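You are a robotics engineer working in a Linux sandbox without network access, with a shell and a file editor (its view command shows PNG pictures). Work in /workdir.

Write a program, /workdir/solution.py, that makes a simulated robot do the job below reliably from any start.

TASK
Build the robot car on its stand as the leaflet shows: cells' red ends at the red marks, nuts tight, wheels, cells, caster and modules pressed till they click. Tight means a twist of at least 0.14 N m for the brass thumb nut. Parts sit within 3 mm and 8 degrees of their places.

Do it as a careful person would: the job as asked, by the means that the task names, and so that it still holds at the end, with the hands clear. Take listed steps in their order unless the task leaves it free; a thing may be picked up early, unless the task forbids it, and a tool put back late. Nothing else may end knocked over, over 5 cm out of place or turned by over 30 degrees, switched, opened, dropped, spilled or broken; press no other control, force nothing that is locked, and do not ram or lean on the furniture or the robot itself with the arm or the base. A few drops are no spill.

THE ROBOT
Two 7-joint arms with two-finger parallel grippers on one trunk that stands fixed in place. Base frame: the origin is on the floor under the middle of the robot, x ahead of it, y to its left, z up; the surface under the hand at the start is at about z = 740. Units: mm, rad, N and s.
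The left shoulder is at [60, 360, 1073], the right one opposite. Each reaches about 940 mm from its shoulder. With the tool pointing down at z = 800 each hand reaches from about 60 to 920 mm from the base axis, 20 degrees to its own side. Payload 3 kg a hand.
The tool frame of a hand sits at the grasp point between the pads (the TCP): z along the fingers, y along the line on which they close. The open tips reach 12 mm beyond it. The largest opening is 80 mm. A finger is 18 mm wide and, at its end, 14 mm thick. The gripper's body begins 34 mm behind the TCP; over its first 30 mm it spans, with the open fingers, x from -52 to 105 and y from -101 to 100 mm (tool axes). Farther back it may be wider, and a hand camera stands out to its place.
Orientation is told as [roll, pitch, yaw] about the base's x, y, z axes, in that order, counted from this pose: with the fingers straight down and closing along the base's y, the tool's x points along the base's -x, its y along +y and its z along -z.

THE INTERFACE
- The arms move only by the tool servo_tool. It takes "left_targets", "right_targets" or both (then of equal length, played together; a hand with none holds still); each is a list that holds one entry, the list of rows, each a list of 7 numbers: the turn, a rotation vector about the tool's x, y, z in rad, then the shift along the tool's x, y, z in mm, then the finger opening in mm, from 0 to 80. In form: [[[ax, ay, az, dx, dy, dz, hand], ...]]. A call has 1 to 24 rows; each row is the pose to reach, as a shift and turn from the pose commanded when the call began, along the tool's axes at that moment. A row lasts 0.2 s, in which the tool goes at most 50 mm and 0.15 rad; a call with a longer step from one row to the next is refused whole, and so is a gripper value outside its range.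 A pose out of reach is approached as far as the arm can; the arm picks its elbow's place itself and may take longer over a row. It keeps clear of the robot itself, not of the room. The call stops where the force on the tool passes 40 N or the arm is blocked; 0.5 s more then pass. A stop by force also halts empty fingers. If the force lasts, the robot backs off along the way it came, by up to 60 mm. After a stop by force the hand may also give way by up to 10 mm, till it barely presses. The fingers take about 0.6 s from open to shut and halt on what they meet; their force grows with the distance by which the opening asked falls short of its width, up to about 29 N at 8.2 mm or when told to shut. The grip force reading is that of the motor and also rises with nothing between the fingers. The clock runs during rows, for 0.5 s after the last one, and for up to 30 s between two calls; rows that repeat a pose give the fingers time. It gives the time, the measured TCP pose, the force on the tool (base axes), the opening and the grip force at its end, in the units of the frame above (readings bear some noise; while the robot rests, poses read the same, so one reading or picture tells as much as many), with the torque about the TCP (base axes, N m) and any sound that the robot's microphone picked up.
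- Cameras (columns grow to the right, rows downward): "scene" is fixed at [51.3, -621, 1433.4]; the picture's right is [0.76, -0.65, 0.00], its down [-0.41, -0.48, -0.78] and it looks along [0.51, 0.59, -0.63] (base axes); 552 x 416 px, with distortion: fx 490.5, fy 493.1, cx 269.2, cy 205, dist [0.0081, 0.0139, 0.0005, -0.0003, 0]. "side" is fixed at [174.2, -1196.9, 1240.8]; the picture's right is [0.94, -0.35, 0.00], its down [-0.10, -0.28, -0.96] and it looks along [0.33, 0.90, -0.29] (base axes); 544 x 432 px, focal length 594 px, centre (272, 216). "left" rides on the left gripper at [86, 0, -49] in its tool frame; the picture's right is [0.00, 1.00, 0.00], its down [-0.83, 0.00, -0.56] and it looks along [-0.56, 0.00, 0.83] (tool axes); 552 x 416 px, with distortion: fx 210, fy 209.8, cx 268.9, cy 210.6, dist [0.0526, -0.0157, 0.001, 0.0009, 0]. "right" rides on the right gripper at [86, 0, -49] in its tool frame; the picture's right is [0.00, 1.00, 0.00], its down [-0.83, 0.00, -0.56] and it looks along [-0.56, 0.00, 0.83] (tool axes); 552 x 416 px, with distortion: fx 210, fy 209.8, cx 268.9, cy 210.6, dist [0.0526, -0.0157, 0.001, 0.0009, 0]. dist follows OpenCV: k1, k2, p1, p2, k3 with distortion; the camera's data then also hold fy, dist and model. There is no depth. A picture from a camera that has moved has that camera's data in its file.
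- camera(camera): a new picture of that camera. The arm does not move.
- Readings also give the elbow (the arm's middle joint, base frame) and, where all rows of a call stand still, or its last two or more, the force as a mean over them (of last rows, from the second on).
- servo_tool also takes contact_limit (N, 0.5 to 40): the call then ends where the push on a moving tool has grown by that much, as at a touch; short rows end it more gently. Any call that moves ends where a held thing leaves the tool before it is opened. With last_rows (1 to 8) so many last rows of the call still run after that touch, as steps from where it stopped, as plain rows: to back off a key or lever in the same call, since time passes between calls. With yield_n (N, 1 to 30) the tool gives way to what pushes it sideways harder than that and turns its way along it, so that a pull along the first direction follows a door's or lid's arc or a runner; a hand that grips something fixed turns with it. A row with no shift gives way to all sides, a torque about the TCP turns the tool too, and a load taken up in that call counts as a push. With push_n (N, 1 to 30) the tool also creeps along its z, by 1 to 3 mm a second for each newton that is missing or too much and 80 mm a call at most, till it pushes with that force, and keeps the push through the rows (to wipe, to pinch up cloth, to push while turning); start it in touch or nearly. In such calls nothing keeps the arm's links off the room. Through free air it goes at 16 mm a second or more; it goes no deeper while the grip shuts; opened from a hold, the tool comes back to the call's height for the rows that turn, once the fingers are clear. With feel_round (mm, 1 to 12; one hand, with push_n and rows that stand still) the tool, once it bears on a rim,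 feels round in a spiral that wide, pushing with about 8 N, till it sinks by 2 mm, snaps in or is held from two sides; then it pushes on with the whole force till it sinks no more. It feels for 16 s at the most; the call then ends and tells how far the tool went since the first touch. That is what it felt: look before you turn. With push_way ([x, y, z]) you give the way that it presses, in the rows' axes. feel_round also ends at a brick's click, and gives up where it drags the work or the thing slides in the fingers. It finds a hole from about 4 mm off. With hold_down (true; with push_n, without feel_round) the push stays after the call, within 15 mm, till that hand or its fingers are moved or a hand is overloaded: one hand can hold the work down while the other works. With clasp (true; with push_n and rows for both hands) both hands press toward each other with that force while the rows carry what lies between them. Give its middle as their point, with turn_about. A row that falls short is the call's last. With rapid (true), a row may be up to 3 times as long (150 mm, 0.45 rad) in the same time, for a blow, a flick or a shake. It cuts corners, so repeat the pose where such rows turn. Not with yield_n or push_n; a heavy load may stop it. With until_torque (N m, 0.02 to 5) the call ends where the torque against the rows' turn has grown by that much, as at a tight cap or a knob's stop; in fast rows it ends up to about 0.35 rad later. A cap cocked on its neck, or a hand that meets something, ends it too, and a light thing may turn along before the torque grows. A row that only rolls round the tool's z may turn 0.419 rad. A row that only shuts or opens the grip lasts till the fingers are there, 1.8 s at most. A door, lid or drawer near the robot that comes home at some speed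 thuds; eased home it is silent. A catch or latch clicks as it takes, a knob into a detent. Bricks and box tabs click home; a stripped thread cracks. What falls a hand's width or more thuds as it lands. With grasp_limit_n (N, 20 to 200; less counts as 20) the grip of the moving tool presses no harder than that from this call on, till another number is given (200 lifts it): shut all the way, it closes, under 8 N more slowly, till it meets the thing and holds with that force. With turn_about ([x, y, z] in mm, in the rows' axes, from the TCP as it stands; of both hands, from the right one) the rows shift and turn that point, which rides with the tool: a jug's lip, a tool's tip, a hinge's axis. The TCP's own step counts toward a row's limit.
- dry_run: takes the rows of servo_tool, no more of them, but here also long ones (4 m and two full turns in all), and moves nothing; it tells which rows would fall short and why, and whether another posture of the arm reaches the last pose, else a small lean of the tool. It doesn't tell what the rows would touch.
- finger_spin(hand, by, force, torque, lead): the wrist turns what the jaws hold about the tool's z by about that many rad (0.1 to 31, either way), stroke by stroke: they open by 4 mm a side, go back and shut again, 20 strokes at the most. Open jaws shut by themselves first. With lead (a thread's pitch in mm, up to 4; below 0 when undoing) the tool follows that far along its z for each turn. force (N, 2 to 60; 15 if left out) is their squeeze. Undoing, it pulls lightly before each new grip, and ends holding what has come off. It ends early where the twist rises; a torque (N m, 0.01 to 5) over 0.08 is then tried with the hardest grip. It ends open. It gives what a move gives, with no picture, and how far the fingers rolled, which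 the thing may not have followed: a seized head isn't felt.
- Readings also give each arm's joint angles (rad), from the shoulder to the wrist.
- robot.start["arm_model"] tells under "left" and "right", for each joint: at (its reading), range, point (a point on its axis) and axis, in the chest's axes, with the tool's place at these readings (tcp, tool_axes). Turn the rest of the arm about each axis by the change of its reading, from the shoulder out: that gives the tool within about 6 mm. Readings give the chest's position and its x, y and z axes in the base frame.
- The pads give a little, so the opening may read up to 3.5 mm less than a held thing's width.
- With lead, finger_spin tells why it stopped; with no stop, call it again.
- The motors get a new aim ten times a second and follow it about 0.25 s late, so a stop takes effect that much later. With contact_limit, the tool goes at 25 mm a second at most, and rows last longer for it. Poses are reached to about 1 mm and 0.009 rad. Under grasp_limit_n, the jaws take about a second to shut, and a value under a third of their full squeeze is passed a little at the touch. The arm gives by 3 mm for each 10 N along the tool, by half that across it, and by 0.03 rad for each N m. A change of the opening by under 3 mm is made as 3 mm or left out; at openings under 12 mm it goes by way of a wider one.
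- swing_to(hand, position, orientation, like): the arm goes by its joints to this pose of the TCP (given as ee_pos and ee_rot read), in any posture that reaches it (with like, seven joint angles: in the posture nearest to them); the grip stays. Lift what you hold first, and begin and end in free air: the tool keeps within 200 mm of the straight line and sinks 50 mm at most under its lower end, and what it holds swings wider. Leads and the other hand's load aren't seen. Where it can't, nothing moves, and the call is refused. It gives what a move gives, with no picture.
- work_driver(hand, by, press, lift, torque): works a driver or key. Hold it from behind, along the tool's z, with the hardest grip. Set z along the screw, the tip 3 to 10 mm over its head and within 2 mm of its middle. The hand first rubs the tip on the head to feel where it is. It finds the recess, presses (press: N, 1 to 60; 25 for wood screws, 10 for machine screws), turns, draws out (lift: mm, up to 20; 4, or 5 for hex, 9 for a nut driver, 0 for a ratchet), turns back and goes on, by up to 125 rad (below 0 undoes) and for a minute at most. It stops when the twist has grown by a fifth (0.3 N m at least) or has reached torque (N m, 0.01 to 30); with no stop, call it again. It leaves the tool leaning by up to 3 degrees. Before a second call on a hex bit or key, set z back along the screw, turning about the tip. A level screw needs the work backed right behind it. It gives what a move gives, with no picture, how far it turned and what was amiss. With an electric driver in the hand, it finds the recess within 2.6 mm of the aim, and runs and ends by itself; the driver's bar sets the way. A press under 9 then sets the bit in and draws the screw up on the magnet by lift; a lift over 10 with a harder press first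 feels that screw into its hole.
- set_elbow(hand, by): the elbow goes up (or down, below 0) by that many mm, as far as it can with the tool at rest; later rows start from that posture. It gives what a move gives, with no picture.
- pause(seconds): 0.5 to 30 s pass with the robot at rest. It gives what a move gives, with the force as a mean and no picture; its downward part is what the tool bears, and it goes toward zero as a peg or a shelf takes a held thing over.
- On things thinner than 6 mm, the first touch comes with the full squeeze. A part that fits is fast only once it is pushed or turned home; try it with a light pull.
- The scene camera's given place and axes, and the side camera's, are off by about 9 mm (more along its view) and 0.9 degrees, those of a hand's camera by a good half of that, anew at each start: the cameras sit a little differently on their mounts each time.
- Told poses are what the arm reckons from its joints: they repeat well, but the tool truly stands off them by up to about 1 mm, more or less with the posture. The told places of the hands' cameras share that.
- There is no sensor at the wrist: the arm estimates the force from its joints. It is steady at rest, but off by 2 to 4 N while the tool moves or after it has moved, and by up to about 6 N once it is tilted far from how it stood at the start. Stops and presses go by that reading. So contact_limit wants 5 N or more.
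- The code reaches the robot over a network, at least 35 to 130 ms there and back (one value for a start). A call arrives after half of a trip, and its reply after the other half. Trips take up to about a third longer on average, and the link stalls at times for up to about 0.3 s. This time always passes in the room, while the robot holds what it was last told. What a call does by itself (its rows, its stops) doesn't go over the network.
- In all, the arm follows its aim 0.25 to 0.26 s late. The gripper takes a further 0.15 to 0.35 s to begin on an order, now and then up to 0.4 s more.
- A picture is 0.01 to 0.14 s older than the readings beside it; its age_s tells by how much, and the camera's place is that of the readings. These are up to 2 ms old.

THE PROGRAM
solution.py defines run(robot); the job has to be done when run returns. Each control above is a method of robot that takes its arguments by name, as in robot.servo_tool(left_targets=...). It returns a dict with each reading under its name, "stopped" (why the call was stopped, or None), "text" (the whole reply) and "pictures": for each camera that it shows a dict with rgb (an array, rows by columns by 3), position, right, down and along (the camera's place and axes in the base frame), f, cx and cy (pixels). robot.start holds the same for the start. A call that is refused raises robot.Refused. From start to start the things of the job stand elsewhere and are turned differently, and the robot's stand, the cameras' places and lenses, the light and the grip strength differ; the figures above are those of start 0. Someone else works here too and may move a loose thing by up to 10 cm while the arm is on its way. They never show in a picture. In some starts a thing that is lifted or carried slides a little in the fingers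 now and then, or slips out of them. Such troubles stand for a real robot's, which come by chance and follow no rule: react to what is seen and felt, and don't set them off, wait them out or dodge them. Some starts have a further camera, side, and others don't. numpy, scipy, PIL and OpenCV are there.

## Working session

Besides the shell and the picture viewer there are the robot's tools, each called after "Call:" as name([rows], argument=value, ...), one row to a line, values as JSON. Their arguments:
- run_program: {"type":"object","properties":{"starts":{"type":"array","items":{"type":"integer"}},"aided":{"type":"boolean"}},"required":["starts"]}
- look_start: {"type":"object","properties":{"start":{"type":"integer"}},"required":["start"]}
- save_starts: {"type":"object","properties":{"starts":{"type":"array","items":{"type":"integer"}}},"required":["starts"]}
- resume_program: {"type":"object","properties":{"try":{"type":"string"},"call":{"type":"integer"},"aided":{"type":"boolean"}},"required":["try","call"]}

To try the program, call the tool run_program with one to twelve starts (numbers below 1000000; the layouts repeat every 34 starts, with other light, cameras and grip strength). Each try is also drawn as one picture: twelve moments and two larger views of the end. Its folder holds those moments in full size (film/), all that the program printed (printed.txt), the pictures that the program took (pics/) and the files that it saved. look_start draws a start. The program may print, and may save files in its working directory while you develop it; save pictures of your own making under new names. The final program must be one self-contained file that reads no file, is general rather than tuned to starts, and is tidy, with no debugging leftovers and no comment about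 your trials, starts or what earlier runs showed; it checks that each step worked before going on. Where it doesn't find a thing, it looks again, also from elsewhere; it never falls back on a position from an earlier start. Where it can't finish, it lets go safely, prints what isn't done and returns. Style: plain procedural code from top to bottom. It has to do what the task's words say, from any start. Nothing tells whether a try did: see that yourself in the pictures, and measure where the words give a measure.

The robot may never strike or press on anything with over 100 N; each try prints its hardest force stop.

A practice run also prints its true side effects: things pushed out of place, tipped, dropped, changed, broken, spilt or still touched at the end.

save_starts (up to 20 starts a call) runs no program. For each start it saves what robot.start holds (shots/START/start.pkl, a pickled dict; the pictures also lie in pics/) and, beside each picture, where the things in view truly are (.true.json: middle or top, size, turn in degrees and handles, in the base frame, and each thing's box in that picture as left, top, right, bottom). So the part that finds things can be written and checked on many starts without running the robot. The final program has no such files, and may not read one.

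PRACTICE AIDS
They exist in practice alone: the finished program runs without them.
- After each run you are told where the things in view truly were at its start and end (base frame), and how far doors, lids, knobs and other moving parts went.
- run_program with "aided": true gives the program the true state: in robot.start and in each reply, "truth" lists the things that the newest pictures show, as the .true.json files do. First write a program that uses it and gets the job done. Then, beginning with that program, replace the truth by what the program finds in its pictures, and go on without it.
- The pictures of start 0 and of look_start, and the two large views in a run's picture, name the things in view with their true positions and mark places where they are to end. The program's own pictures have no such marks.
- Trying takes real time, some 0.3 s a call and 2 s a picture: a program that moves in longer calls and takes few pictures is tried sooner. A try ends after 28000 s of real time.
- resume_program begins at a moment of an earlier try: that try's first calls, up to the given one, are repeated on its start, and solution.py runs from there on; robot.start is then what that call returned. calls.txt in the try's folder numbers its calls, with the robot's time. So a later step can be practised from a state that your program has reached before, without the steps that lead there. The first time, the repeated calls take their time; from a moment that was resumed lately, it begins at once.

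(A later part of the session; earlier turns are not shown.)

Call:
run_program(starts=[12,13,14,15,16,17,18,19,20,21,22])

```text
start 12: the program ran to its end; ended at 36 s after 31 calls; force stops 0; side effects: none; picture: runs/012_start12/film.png
truly, at the start (base frame, mm): gear motor middle [522.0, 292.0, 751.0], turned 18.0 degrees; gear motor middle [659.0, -244.0, 751.0], turned -6.0 degrees; upper deck middle [701.0, 185.0, 762.0], turned -88.0 degrees; lithium cell middle [621.0, 279.0, 755.0], turned -59.0 degrees; lithium cell middle [441.0, 124.0, 749.0], turned 156.0 degrees; ball caster middle [652.0, 419.0, 754.0], turned -88.0 degrees; car wheel middle [725.0, 403.0, 750.0], turned -78.0 degrees; car wheel middle [704.0, -108.0, 750.0], turned -150.0 degrees; brass thumb nut middle [777.0, -179.0, 747.0], turned -158.0 degrees; brass thumb nut middle [753.0, -238.0, 747.0], turned 104.0 degrees; car controller middle [662.0, -534.0, 747.0], turned -178.0 degrees; steering servo middle [525.0, -283.0, 747.0], turned -153.0 degrees; headlamp middle [722.0, -430.0, 746.0], turned -155.0 degrees; headlamp middle [548.0, -374.0, 746.0], turned 91.0 degrees; car buzzer middle [659.0, -308.0, 747.0], turned 140.0 degrees; radio module middle [616.0, -181.0, 744.0], turned 101.0 degrees
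truly, at the end (base frame, mm): gear motor middle [522.0, 292.0, 751.0], turned 18.0 degrees; gear motor middle [659.0, -244.0, 751.0], turned -6.0 degrees; upper deck middle [701.0, 185.0, 762.0], turned -88.0 degrees; lithium cell middle [621.0, 279.0, 755.0], turned -59.0 degrees; lithium cell middle [441.0, 124.0, 749.0], turned 156.0 degrees; ball caster middle [652.0, 419.0, 754.0], turned -88.0 degrees; car wheel middle [725.0, 403.0, 750.0], turned -78.0 degrees; car wheel middle [704.0, -108.0, 750.0], turned -150.0 degrees; brass thumb nut middle [777.0, -179.0, 747.0], turned -158.0 degrees; brass thumb nut middle [753.0, -238.0, 747.0], turned 104.0 degrees; car controller middle [662.0, -534.0, 747.0], turned -178.0 degrees; steering servo middle [525.0, -283.0, 747.0], turned -153.0 degrees; headlamp middle [722.0, -430.0, 746.0], turned -155.0 degrees; headlamp middle [548.0, -374.0, 746.0], turned 91.0 degrees; car buzzer middle [659.0, -308.0, 747.0], turned 140.0 degrees; radio module middle [616.0, -181.0, 744.0], turned 101.0 degrees

start 13: the program ran to its end; ended at 39 s after 31 calls; force stops 0; side effects: none; picture: runs/012_start13/film.png
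truly, at the start (base frame, mm): gear motor middle [596.0, 369.0, 751.0], turned 36.0 degrees; gear motor middle [580.0, -254.0, 751.0], turned -17.0 degrees; upper deck middle [731.0, 88.0, 762.0], turned -95.0 degrees; lithium cell middle [545.0, 189.0, 749.0], turned 155.0 degrees; lithium cell middle [693.0, 175.0, 755.0], turned -95.0 degrees; ball caster middle [732.0, 214.0, 760.0], turned -29.0 degrees; car wheel middle [827.0, 384.0, 750.0], turned 67.0 degrees; car wheel middle [699.0, -351.0, 750.0], turned -105.0 degrees; brass thumb nut middle [850.0, -219.0, 747.0], turned -120.0 degrees; brass thumb nut middle [744.0, -214.0, 747.0], turned -129.0 degrees; car controller middle [558.0, -97.0, 747.0], turned -64.0 degrees; steering servo middle [840.0, -155.0, 747.0], turned -101.0 degrees; headlamp middle [813.0, -394.0, 746.0], turned -51.0 degrees; headlamp middle [787.0, -223.0, 746.0], turned 140.0 degrees; car buzzer middle [823.0, -61.0, 747.0], turned 75.0 degrees; radio module middle [807.0, -334.0, 744.0], turned 75.0 degrees
truly, at the end (base frame, mm): gear motor middle [596.0, 369.0, 751.0], turned 36.0 degrees; gear motor middle [580.0, -254.0, 751.0], turned -17.0 degrees; upper deck middle [731.0, 88.0, 762.0], turned -95.0 degrees; lithium cell middle [545.0, 189.0, 749.0], turned 155.0 degrees; lithium cell middle [693.0, 175.0, 755.0], turned -95.0 degrees; ball caster middle [732.0, 214.0, 760.0], turned -29.0 degrees; car wheel middle [827.0, 384.0, 750.0], turned 67.0 degrees; car wheel middle [699.0, -351.0, 750.0], turned -105.0 degrees; brass thumb nut middle [850.0, -219.0, 747.0], turned -120.0 degrees; brass thumb nut middle [744.0, -214.0, 747.0], turned -129.0 degrees; car controller middle [558.0, -97.0, 747.0], turned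 -64.0 degrees; steering servo middle [840.0, -155.0, 747.0], turned -101.0 degrees; headlamp middle [813.0, -394.0, 746.0], turned -51.0 degrees; headlamp middle [787.0, -223.0, 746.0], turned 140.0 degrees; car buzzer middle [823.0, -61.0, 747.0], turned 75.0 degrees; radio module middle [807.0, -334.0, 744.0], turned 75.0 degrees

start 14: the program ran to its end; ended at 35 s after 31 calls; force stops 0; side effects: none; picture: runs/012_start14/film.png
truly, at the start (base frame, mm): gear motor middle [624.0, 426.0, 751.0], turned -25.0 degrees; gear motor middle [546.0, -145.0, 751.0], turned -6.0 degrees; upper deck middle [555.0, 200.0, 762.0], turned -87.0 degrees; lithium cell middle [487.0, 433.0, 749.0], turned 115.0 degrees; lithium cell middle [397.0, 340.0, 749.0], turned 135.0 degrees; ball caster middle [623.0, 392.0, 752.0], turned 154.0 degrees; car wheel middle [805.0, 510.0, 750.0], turned 36.0 degrees; car wheel middle [695.0, -143.0, 750.0], turned -112.0 degrees; brass thumb nut middle [793.0, -66.0, 747.0], turned -109.0 degrees; brass thumb nut middle [873.0, -215.0, 747.0], turned 102.0 degrees; car controller middle [477.0, 22.0, 747.0], turned 49.0 degrees; steering servo middle [771.0, -188.0, 747.0], turned 69.0 degrees; headlamp middle [863.0, -387.0, 746.0], turned -32.0 degrees; headlamp middle [652.0, -312.0, 746.0], turned 41.0 degrees; car buzzer middle [778.0, -250.0, 747.0], turned -27.0 degrees; radio module middle [786.0, -315.0, 744.0], turned -157.0 degrees
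truly, at the end (base frame, mm): gear motor middle [624.0, 426.0, 751.0], turned -25.0 degrees; gear motor middle [546.0, -145.0, 751.0], turned -6.0 degrees; upper deck middle [555.0, 200.0, 762.0], turned -87.0 degrees; lithium cell middle [487.0, 433.0, 749.0], turned 115.0 degrees; lithium cell middle [397.0, 340.0, 749.0], turned 135.0 degrees; ball caster middle [623.0, 392.0, 752.0], turned 154.0 degrees; car wheel middle [805.0, 510.0, 750.0], turned 36.0 degrees; car wheel middle [695.0, -143.0, 750.0], turned -112.0 degrees; brass thumb nut middle [793.0, -66.0, 747.0], turned -109.0 degrees; brass thumb nut middle [873.0, -215.0, 747.0], turned 102.0 degrees; car controller middle [477.0, 22.0, 747.0], turned 49.0 degrees; steering servo middle [771.0, -188.0, 747.0], turned 69.0 degrees; headlamp middle [863.0, -387.0, 746.0], turned -32.0 degrees; headlamp middle [652.0, -312.0, 746.0], turned 41.0 degrees; car buzzer middle [778.0, -250.0, 747.0], turned -27.0 degrees; radio module middle [786.0, -315.0, 744.0], turned -157.0 degrees

start 15: the program ran to its end; ended at 36 s after 31 calls; force stops 0; side effects: none; picture: runs/012_start15/film.png
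truly, at the start (base frame, mm): gear motor middle [724.0, 233.0, 751.0], turned 31.0 degrees; gear motor middle [590.0, -215.0, 751.0], turned -8.0 degrees; upper deck middle [542.0, 104.0, 762.0], turned -94.0 degrees; lithium cell middle [479.0, 328.0, 749.0], turned -122.0 degrees; lithium cell middle [469.0, 301.0, 749.0], turned -106.0 degrees; ball caster middle [598.0, 266.0, 754.0], turned -51.0 degrees; car wheel middle [752.0, 325.0, 750.0], turned -130.0 degrees; car wheel middle [703.0, -298.0, 750.0], turned -37.0 degrees; brass thumb nut middle [781.0, -158.0, 747.0], turned 62.0 degrees; brass thumb nut middle [769.0, -288.0, 747.0], turned 178.0 degrees; car controller middle [685.0, -508.0, 747.0], turned -7.0 degrees; steering servo middle [475.0, -250.0, 747.0], turned -78.0 degrees; headlamp middle [500.0, -298.0, 746.0], turned 114.0 degrees; headlamp middle [599.0, -327.0, 746.0], turned -82.0 degrees; car buzzer middle [673.0, -413.0, 747.0], turned 176.0 degrees; radio module middle [843.0, -392.0, 744.0], turned 91.0 degrees
truly, at the end (base frame, mm): gear motor middle [724.0, 233.0, 751.0], turned 31.0 degrees; gear motor middle [590.0, -215.0, 751.0], turned -8.0 degrees; upper deck middle [542.0, 104.0, 762.0], turned -94.0 degrees; lithium cell middle [479.0, 328.0, 749.0], turned -122.0 degrees; lithium cell middle [469.0, 301.0, 749.0], turned -106.0 degrees; ball caster middle [598.0, 266.0, 754.0], turned -51.0 degrees; car wheel middle [752.0, 325.0, 750.0], turned -130.0 degrees; car wheel middle [703.0, -298.0, 750.0], turned -37.0 degrees; brass thumb nut middle [781.0, -158.0, 747.0], turned 62.0 degrees; brass thumb nut middle [769.0, -288.0, 747.0], turned 178.0 degrees; car controller middle [685.0, -508.0, 747.0],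 turned -7.0 degrees; steering servo middle [475.0, -250.0, 747.0], turned -78.0 degrees; headlamp middle [500.0, -298.0, 746.0], turned 114.0 degrees; headlamp middle [599.0, -327.0, 746.0], turned -82.0 degrees; car buzzer middle [673.0, -413.0, 747.0], turned 176.0 degrees; radio module middle [843.0, -392.0, 744.0], turned 91.0 degrees

start 16: the program ran to its end; ended at 36 s after 31 calls; force stops 0; side effects: none; picture: runs/012_start16/film.png
truly, at the start (base frame, mm): gear motor middle [711.0, 398.0, 751.0], turned 13.0 degrees; gear motor middle [574.0, -117.0, 751.0], turned 26.0 degrees; upper deck middle [781.0, 163.0, 762.0], turned -94.0 degrees; lithium cell middle [588.0, 369.0, 749.0], turned -141.0 degrees; lithium cell middle [585.0, 224.0, 749.0], turned 133.0 degrees; ball caster middle [805.0, 372.0, 754.0], turned -62.0 degrees; car wheel middle [880.0, 411.0, 750.0], turned -73.0 degrees; car wheel middle [807.0, -157.0, 750.0], turned -15.0 degrees; brass thumb nut middle [879.0, -145.0, 747.0], turned -16.0 degrees; brass thumb nut middle [740.0, -210.0, 747.0], turned -151.0 degrees; car controller middle [826.0, -362.0, 747.0], turned 125.0 degrees; steering servo middle [700.0, -156.0, 747.0], turned 101.0 degrees; headlamp middle [723.0, -457.0, 746.0], turned 26.0 degrees; headlamp middle [899.0, -264.0, 746.0], turned -78.0 degrees; car buzzer middle [781.0, -233.0, 747.0], turned -10.0 degrees; radio module middle [847.0, -256.0, 744.0], turned -117.0 degrees
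truly, at the end (base frame, mm): gear motor middle [711.0, 398.0, 751.0], turned 13.0 degrees; gear motor middle [574.0, -117.0, 751.0], turned 26.0 degrees; upper deck middle [781.0, 163.0, 762.0], turned -94.0 degrees; lithium cell middle [588.0, 369.0, 749.0], turned -141.0 degrees; lithium cell middle [585.0, 224.0, 749.0], turned 133.0 degrees; ball caster middle [805.0, 372.0, 754.0], turned -62.0 degrees; car wheel middle [880.0, 411.0, 750.0], turned -73.0 degrees; car wheel middle [807.0, -157.0, 750.0], turned -15.0 degrees; brass thumb nut middle [879.0, -145.0, 747.0], turned -16.0 degrees; brass thumb nut middle [740.0, -210.0, 747.0], turned -151.0 degrees; car controller middle [826.0, -362.0, 747.0], turned 125.0 degrees; steering servo middle [700.0, -156.0, 747.0], turned 101.0 degrees; headlamp middle [723.0, -457.0, 746.0], turned 26.0 degrees; headlamp middle [899.0, -264.0, 746.0], turned -78.0 degrees; car buzzer middle [781.0, -233.0, 747.0], turned -10.0 degrees; radio module middle [847.0, -256.0, 744.0], turned -117.0 degrees

start 17: the program ran to its end; ended at 38 s after 31 calls; force stops 0; side effects: none; picture: runs/012_start17/film.png
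truly, at the start (base frame, mm): gear motor middle [529.0, 359.0, 751.0], turned -20.0 degrees; gear motor middle [571.0, -188.0, 751.0], turned -26.0 degrees; upper deck middle [616.0, 145.0, 762.0], turned -84.0 degrees; lithium cell middle [559.0, 268.0, 755.0], turned -84.0 degrees; lithium cell middle [563.0, 223.0, 755.0], turned -84.0 degrees; ball caster middle [638.0, 254.0, 760.0], turned -151.0 degrees; car wheel middle [773.0, 363.0, 750.0], turned 143.0 degrees; car wheel middle [657.0, -204.0, 750.0], turned 173.0 degrees; brass thumb nut middle [802.0, -165.0, 747.0], turned -118.0 degrees; brass thumb nut middle [790.0, -365.0, 747.0], turned -115.0 degrees; car controller middle [714.0, 18.0, 747.0], turned 1.0 degrees; steering servo middle [669.0, -508.0, 747.0], turned -19.0 degrees; headlamp middle [624.0, -383.0, 746.0], turned 3.0 degrees; headlamp middle [921.0, -383.0, 746.0], turned 108.0 degrees; car buzzer middle [427.0, -196.0, 747.0], turned -21.0 degrees; radio module middle [740.0, -488.0, 744.0], turned 145.0 degrees
truly, at the end (base frame, mm): gear motor middle [529.0, 359.0, 751.0], turned -20.0 degrees; gear motor middle [571.0, -188.0, 751.0], turned -26.0 degrees; upper deck middle [616.0, 145.0, 762.0], turned -84.0 degrees; lithium cell middle [559.0, 268.0, 755.0], turned -84.0 degrees; lithium cell middle [563.0, 223.0, 755.0], turned -84.0 degrees; ball caster middle [638.0, 254.0, 760.0], turned -151.0 degrees; car wheel middle [773.0, 363.0, 750.0], turned 143.0 degrees; car wheel middle [657.0, -204.0, 750.0], turned 173.0 degrees; brass thumb nut middle [802.0, -165.0, 747.0], turned -118.0 degrees; brass thumb nut middle [790.0, -365.0, 747.0], turned -115.0 degrees; car controller middle [714.0, 18.0, 747.0],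 turned 1.0 degrees; steering servo middle [669.0, -508.0, 747.0], turned -19.0 degrees; headlamp middle [624.0, -383.0, 746.0], turned 3.0 degrees; headlamp middle [921.0, -383.0, 746.0], turned 108.0 degrees; car buzzer middle [427.0, -196.0, 747.0], turned -21.0 degrees; radio module middle [740.0, -488.0, 744.0], turned 145.0 degrees

start 18: the program ran to its end; ended at 36 s after 31 calls; force stops 0; side effects: none; picture: runs/012_start18/film.png
truly, at the start (base frame, mm): gear motor middle [538.0, 352.0, 751.0], turned -25.0 degrees; gear motor middle [535.0, -82.0, 751.0], turned 15.0 degrees; upper deck middle [750.0, 176.0, 762.0], turned -97.0 degrees; lithium cell middle [760.0, 416.0, 749.0], turned -101.0 degrees; lithium cell middle [715.0, 265.0, 755.0], turned -97.0 degrees; ball caster middle [785.0, 271.0, 760.0], turned -128.0 degrees; car wheel middle [745.0, 458.0, 750.0], turned -102.0 degrees; car wheel middle [818.0, -205.0, 750.0], turned -103.0 degrees; brass thumb nut middle [737.0, -241.0, 747.0], turned -117.0 degrees; brass thumb nut middle [680.0, -209.0, 747.0], turned 42.0 degrees; car controller middle [464.0, -178.0, 747.0], turned 32.0 degrees; steering servo middle [479.0, -393.0, 747.0], turned -77.0 degrees; headlamp middle [701.0, -125.0, 746.0], turned 103.0 degrees; headlamp middle [819.0, -1.0, 746.0], turned 135.0 degrees; car buzzer middle [592.0, -132.0, 747.0], turned 4.0 degrees; radio module middle [908.0, -406.0, 744.0], turned -90.0 degrees
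truly, at the end (base frame, mm): gear motor middle [538.0, 352.0, 751.0], turned -25.0 degrees; gear motor middle [535.0, -82.0, 751.0], turned 15.0 degrees; upper deck middle [750.0, 176.0, 762.0], turned -97.0 degrees; lithium cell middle [760.0, 416.0, 749.0], turned -101.0 degrees; lithium cell middle [715.0, 265.0, 755.0], turned -97.0 degrees; ball caster middle [785.0, 271.0, 760.0], turned -128.0 degrees; car wheel middle [745.0, 458.0, 750.0], turned -102.0 degrees; car wheel middle [818.0, -205.0, 750.0], turned -103.0 degrees; brass thumb nut middle [737.0, -241.0, 747.0], turned -117.0 degrees; brass thumb nut middle [680.0, -209.0, 747.0], turned 42.0 degrees; car controller middle [464.0, -178.0, 747.0], turned 32.0 degrees; steering servo middle [479.0, -393.0, 747.0], turned -77.0 degrees; headlamp middle [701.0, -125.0, 746.0], turned 103.0 degrees; headlamp middle [819.0, -1.0, 746.0], turned 135.0 degrees; car buzzer middle [592.0, -132.0, 747.0], turned 4.0 degrees; radio module middle [908.0, -406.0, 744.0], turned -90.0 degrees

start 19: the program ran to its end; ended at 34 s after 31 calls; force stops 0; side effects: none; picture: runs/012_start19/film.png
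truly, at the start (base frame, mm): gear motor middle [527.0, 444.0, 751.0], turned -10.0 degrees; gear motor middle [558.0, -1.0, 751.0], turned 5.0 degrees; upper deck middle [757.0, 235.0, 762.0], turned -84.0 degrees; lithium cell middle [549.0, 318.0, 749.0], turned -136.0 degrees; lithium cell middle [573.0, 354.0, 749.0], turned -25.0 degrees; ball caster middle [860.0, 429.0, 752.0], turned -137.0 degrees; car wheel middle [734.0, 513.0, 750.0], turned -67.0 degrees; car wheel middle [732.0, -129.0, 750.0], turned -99.0 degrees; brass thumb nut middle [847.0, -20.0, 747.0], turned -61.0 degrees; brass thumb nut middle [755.0, -59.0, 747.0], turned -107.0 degrees; car controller middle [830.0, 49.0, 747.0], turned -112.0 degrees; steering servo middle [737.0, -299.0, 747.0], turned 63.0 degrees; headlamp middle [804.0, -150.0, 746.0], turned -115.0 degrees; headlamp middle [617.0, -263.0, 746.0], turned -125.0 degrees; car buzzer middle [729.0, -413.0, 747.0], turned -13.0 degrees; radio module middle [922.0, -245.0, 744.0], turned -17.0 degrees
truly, at the end (base frame, mm): gear motor middle [527.0, 444.0, 751.0], turned -10.0 degrees; gear motor middle [558.0, -1.0, 751.0], turned 5.0 degrees; upper deck middle [757.0, 235.0, 762.0], turned -84.0 degrees; lithium cell middle [549.0, 318.0, 749.0], turned -136.0 degrees; lithium cell middle [573.0, 354.0, 749.0], turned -25.0 degrees; ball caster middle [860.0, 429.0, 752.0], turned -137.0 degrees; car wheel middle [734.0, 513.0, 750.0], turned -67.0 degrees; car wheel middle [732.0, -129.0, 750.0], turned -99.0 degrees; brass thumb nut middle [847.0, -20.0, 747.0], turned -61.0 degrees; brass thumb nut middle [755.0, -59.0, 747.0], turned -107.0 degrees; car controller middle [830.0, 49.0, 747.0], turned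 -112.0 degrees; steering servo middle [737.0, -299.0, 747.0], turned 63.0 degrees; headlamp middle [804.0, -150.0, 746.0], turned -115.0 degrees; headlamp middle [617.0, -263.0, 746.0], turned -125.0 degrees; car buzzer middle [729.0, -413.0, 747.0], turned -13.0 degrees; radio module middle [922.0, -245.0, 744.0], turned -17.0 degrees

start 20: the program ran to its end; ended at 34 s after 31 calls; force stops 0; side effects: none; picture: runs/012_start20/film.png
truly, at the start (base frame, mm): gear motor middle [515.0, 368.0, 751.0], turned -23.0 degrees; gear motor middle [571.0, -136.0, 751.0], turned 1.0 degrees; upper deck middle [677.0, 208.0, 762.0], turned -102.0 degrees; lithium cell middle [659.0, 343.0, 755.0], turned -102.0 degrees; lithium cell middle [419.0, 151.0, 749.0], turned -114.0 degrees; ball caster middle [726.0, 400.0, 754.0], turned -93.0 degrees; car wheel middle [652.0, 483.0, 750.0], turned -15.0 degrees; car wheel middle [698.0, -95.0, 750.0], turned -105.0 degrees; brass thumb nut middle [788.0, 27.0, 747.0], turned -31.0 degrees; brass thumb nut middle [790.0, -81.0, 747.0], turned 105.0 degrees; car controller middle [810.0, -322.0, 747.0], turned -155.0 degrees; steering servo middle [631.0, -458.0, 747.0], turned -4.0 degrees; headlamp middle [519.0, -9.0, 746.0], turned -143.0 degrees; headlamp middle [601.0, -379.0, 746.0], turned -99.0 degrees; car buzzer middle [569.0, -61.0, 747.0], turned -83.0 degrees; radio module middle [731.0, -201.0, 744.0], turned -177.0 degrees
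truly, at the end (base frame, mm): gear motor middle [515.0, 368.0, 751.0], turned -23.0 degrees; gear motor middle [571.0, -136.0, 751.0], turned 1.0 degrees; upper deck middle [677.0, 208.0, 762.0], turned -102.0 degrees; lithium cell middle [659.0, 343.0, 755.0], turned -102.0 degrees; lithium cell middle [419.0, 151.0, 749.0], turned -114.0 degrees; ball caster middle [726.0, 400.0, 754.0], turned -93.0 degrees; car wheel middle [652.0, 483.0, 750.0], turned -15.0 degrees; car wheel middle [698.0, -95.0, 750.0], turned -105.0 degrees; brass thumb nut middle [788.0, 27.0, 747.0], turned -31.0 degrees; brass thumb nut middle [790.0, -81.0, 747.0], turned 105.0 degrees; car controller middle [810.0, -322.0, 747.0], turned -155.0 degrees; steering servo middle [631.0, -458.0, 747.0], turned -4.0 degrees; headlamp middle [519.0, -9.0, 746.0], turned -143.0 degrees; headlamp middle [601.0, -379.0, 746.0], turned -99.0 degrees; car buzzer middle [569.0, -61.0, 747.0], turned -83.0 degrees; radio module middle [731.0, -201.0, 744.0], turned -177.0 degrees

start 21: the program ran to its end; ended at 38 s after 31 calls; force stops 0; side effects: none; picture: runs/012_start21/film.png
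truly, at the start (base frame, mm): gear motor middle [730.0, 434.0, 751.0], turned 7.0 degrees; gear motor middle [579.0, -142.0, 751.0], turned -4.0 degrees; upper deck middle [676.0, 207.0, 762.0], turned -103.0 degrees; lithium cell middle [482.0, 246.0, 749.0], turned 31.0 degrees; lithium cell middle [651.0, 299.0, 755.0], turned -103.0 degrees; ball caster middle [744.0, 329.0, 760.0], turned -129.0 degrees; car wheel middle [571.0, 497.0, 750.0], turned 22.0 degrees; car wheel middle [685.0, -138.0, 750.0], turned -65.0 degrees; brass thumb nut middle [772.0, 77.0, 747.0], turned 75.0 degrees; brass thumb nut middle [787.0, -27.0, 747.0], turned 12.0 degrees; car controller middle [418.0, -258.0, 747.0], turned -6.0 degrees; steering servo middle [809.0, -368.0, 747.0], turned 126.0 degrees; headlamp middle [781.0, -83.0, 746.0], turned -35.0 degrees; headlamp middle [501.0, -65.0, 746.0], turned 86.0 degrees; car buzzer middle [386.0, -150.0, 747.0], turned -73.0 degrees; radio module middle [783.0, -139.0, 744.0], turned 48.0 degrees
truly, at the end (base frame, mm): gear motor middle [730.0, 434.0, 751.0], turned 7.0 degrees; gear motor middle [579.0, -142.0, 751.0], turned -4.0 degrees; upper deck middle [676.0, 207.0, 762.0], turned -103.0 degrees; lithium cell middle [482.0, 246.0, 749.0], turned 31.0 degrees; lithium cell middle [651.0, 299.0, 755.0], turned -103.0 degrees; ball caster middle [744.0, 329.0, 760.0], turned -129.0 degrees; car wheel middle [571.0, 497.0, 750.0], turned 22.0 degrees; car wheel middle [685.0, -138.0, 750.0], turned -65.0 degrees; brass thumb nut middle [772.0, 77.0, 747.0], turned 75.0 degrees; brass thumb nut middle [787.0, -27.0, 747.0], turned 12.0 degrees; car controller middle [418.0, -258.0, 747.0], turned -6.0 degrees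; steering servo middle [809.0, -368.0, 747.0], turned 126.0 degrees; headlamp middle [781.0, -83.0, 746.0], turned -35.0 degrees; headlamp middle [501.0, -65.0, 746.0], turned 86.0 degrees; car buzzer middle [386.0, -150.0, 747.0], turned -73.0 degrees; radio module middle [783.0, -139.0, 744.0], turned 48.0 degrees

start 22: the program ran to its end; ended at 36 s after 31 calls; force stops 0; side effects: none; picture: runs/012_start22/film.png
truly, at the start (base frame, mm): gear motor middle [517.0, 342.0, 751.0], turned -22.0 degrees; gear motor middle [551.0, -132.0, 751.0], turned 26.0 degrees; upper deck middle [704.0, 153.0, 762.0], turned -95.0 degrees; lithium cell middle [437.0, 265.0, 749.0], turned -15.0 degrees; lithium cell middle [667.0, 241.0, 755.0], turned -95.0 degrees; ball caster middle [731.0, 297.0, 760.0], turned 9.0 degrees; car wheel middle [608.0, 426.0, 750.0], turned 158.0 degrees; car wheel middle [714.0, -106.0, 750.0], turned -143.0 degrees; brass thumb nut middle [803.0, -50.0, 747.0], turned -156.0 degrees; brass thumb nut middle [713.0, -298.0, 747.0], turned -37.0 degrees; car controller middle [452.0, 37.0, 747.0], turned -129.0 degrees; steering servo middle [629.0, -330.0, 747.0], turned -49.0 degrees; headlamp middle [700.0, -196.0, 746.0], turned -53.0 degrees; headlamp middle [479.0, -272.0, 746.0], turned -63.0 degrees; car buzzer middle [561.0, -355.0, 747.0], turned 98.0 degrees; radio module middle [792.0, -371.0, 744.0], turned 113.0 degrees
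truly, at the end (base frame, mm): gear motor middle [517.0, 342.0, 751.0], turned -22.0 degrees; gear motor middle [551.0, -132.0, 751.0], turned 26.0 degrees; upper deck middle [704.0, 153.0, 762.0], turned -95.0 degrees; lithium cell middle [437.0, 265.0, 749.0], turned -15.0 degrees; lithium cell middle [667.0, 241.0, 755.0], turned -95.0 degrees; ball caster middle [731.0, 297.0, 760.0], turned 9.0 degrees; car wheel middle [608.0, 426.0, 750.0], turned 158.0 degrees; car wheel middle [714.0, -106.0, 750.0], turned -143.0 degrees; brass thumb nut middle [803.0, -50.0, 747.0], turned -156.0 degrees; brass thumb nut middle [713.0, -298.0, 747.0], turned -37.0 degrees; car controller middle [452.0, 37.0, 747.0], turned -129.0 degrees; steering servo middle [629.0, -330.0, 747.0], turned -49.0 degrees; headlamp middle [700.0, -196.0, 746.0], turned -53.0 degrees; headlamp middle [479.0, -272.0, 746.0], turned -63.0 degrees; car buzzer middle [561.0, -355.0, 747.0], turned 98.0 degrees; radio module middle [792.0, -371.0, 744.0], turned 113.0 degrees
```

```bash
cd /workdir
grep -H "stock\|END\|REFUSED\|Error" runs/012_*/log.txt | cut -c6-120 | paste - - 
```

```text
012_start12/log.txt:31 stock 1 {}	012_start12/log.txt:31 END t=35 cpu=27 real=148
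012_start13/log.txt:31 stock 1 {}	012_start13/log.txt:31 END t=38 cpu=28 real=146
012_start14/log.txt:31 stock 1 {'caster': 1}	012_start14/log.txt:31 END t=35 cpu=25 real=136
012_start15/log.txt:31 stock 1 {'cell': 1}	012_start15/log.txt:31 END t=36 cpu=24 real=154
012_start16/log.txt:31 stock 1 {}	012_start16/log.txt:31 END t=36 cpu=28 real=160
012_start17/log.txt:31 stock 1 {}	012_start17/log.txt:31 END t=38 cpu=27 real=160
012_start18/log.txt:31 stock 1 {}	012_start18/log.txt:31 END t=36 cpu=30 real=148
012_start19/log.txt:31 stock 1 {}	012_start19/log.txt:31 END t=34 cpu=24 real=141
012_start20/log.txt:31 stock 1 {}	012_start20/log.txt:31 END t=34 cpu=25 real=155
012_start21/log.txt:31 stock 1 {'buzzer': 1}	012_start21/log.txt:31 END t=37 cpu=26 real=149
012_start22/log.txt:31 stock 1 {}	012_start22/log.txt:31 END t=36 cpu=32 real=171
```

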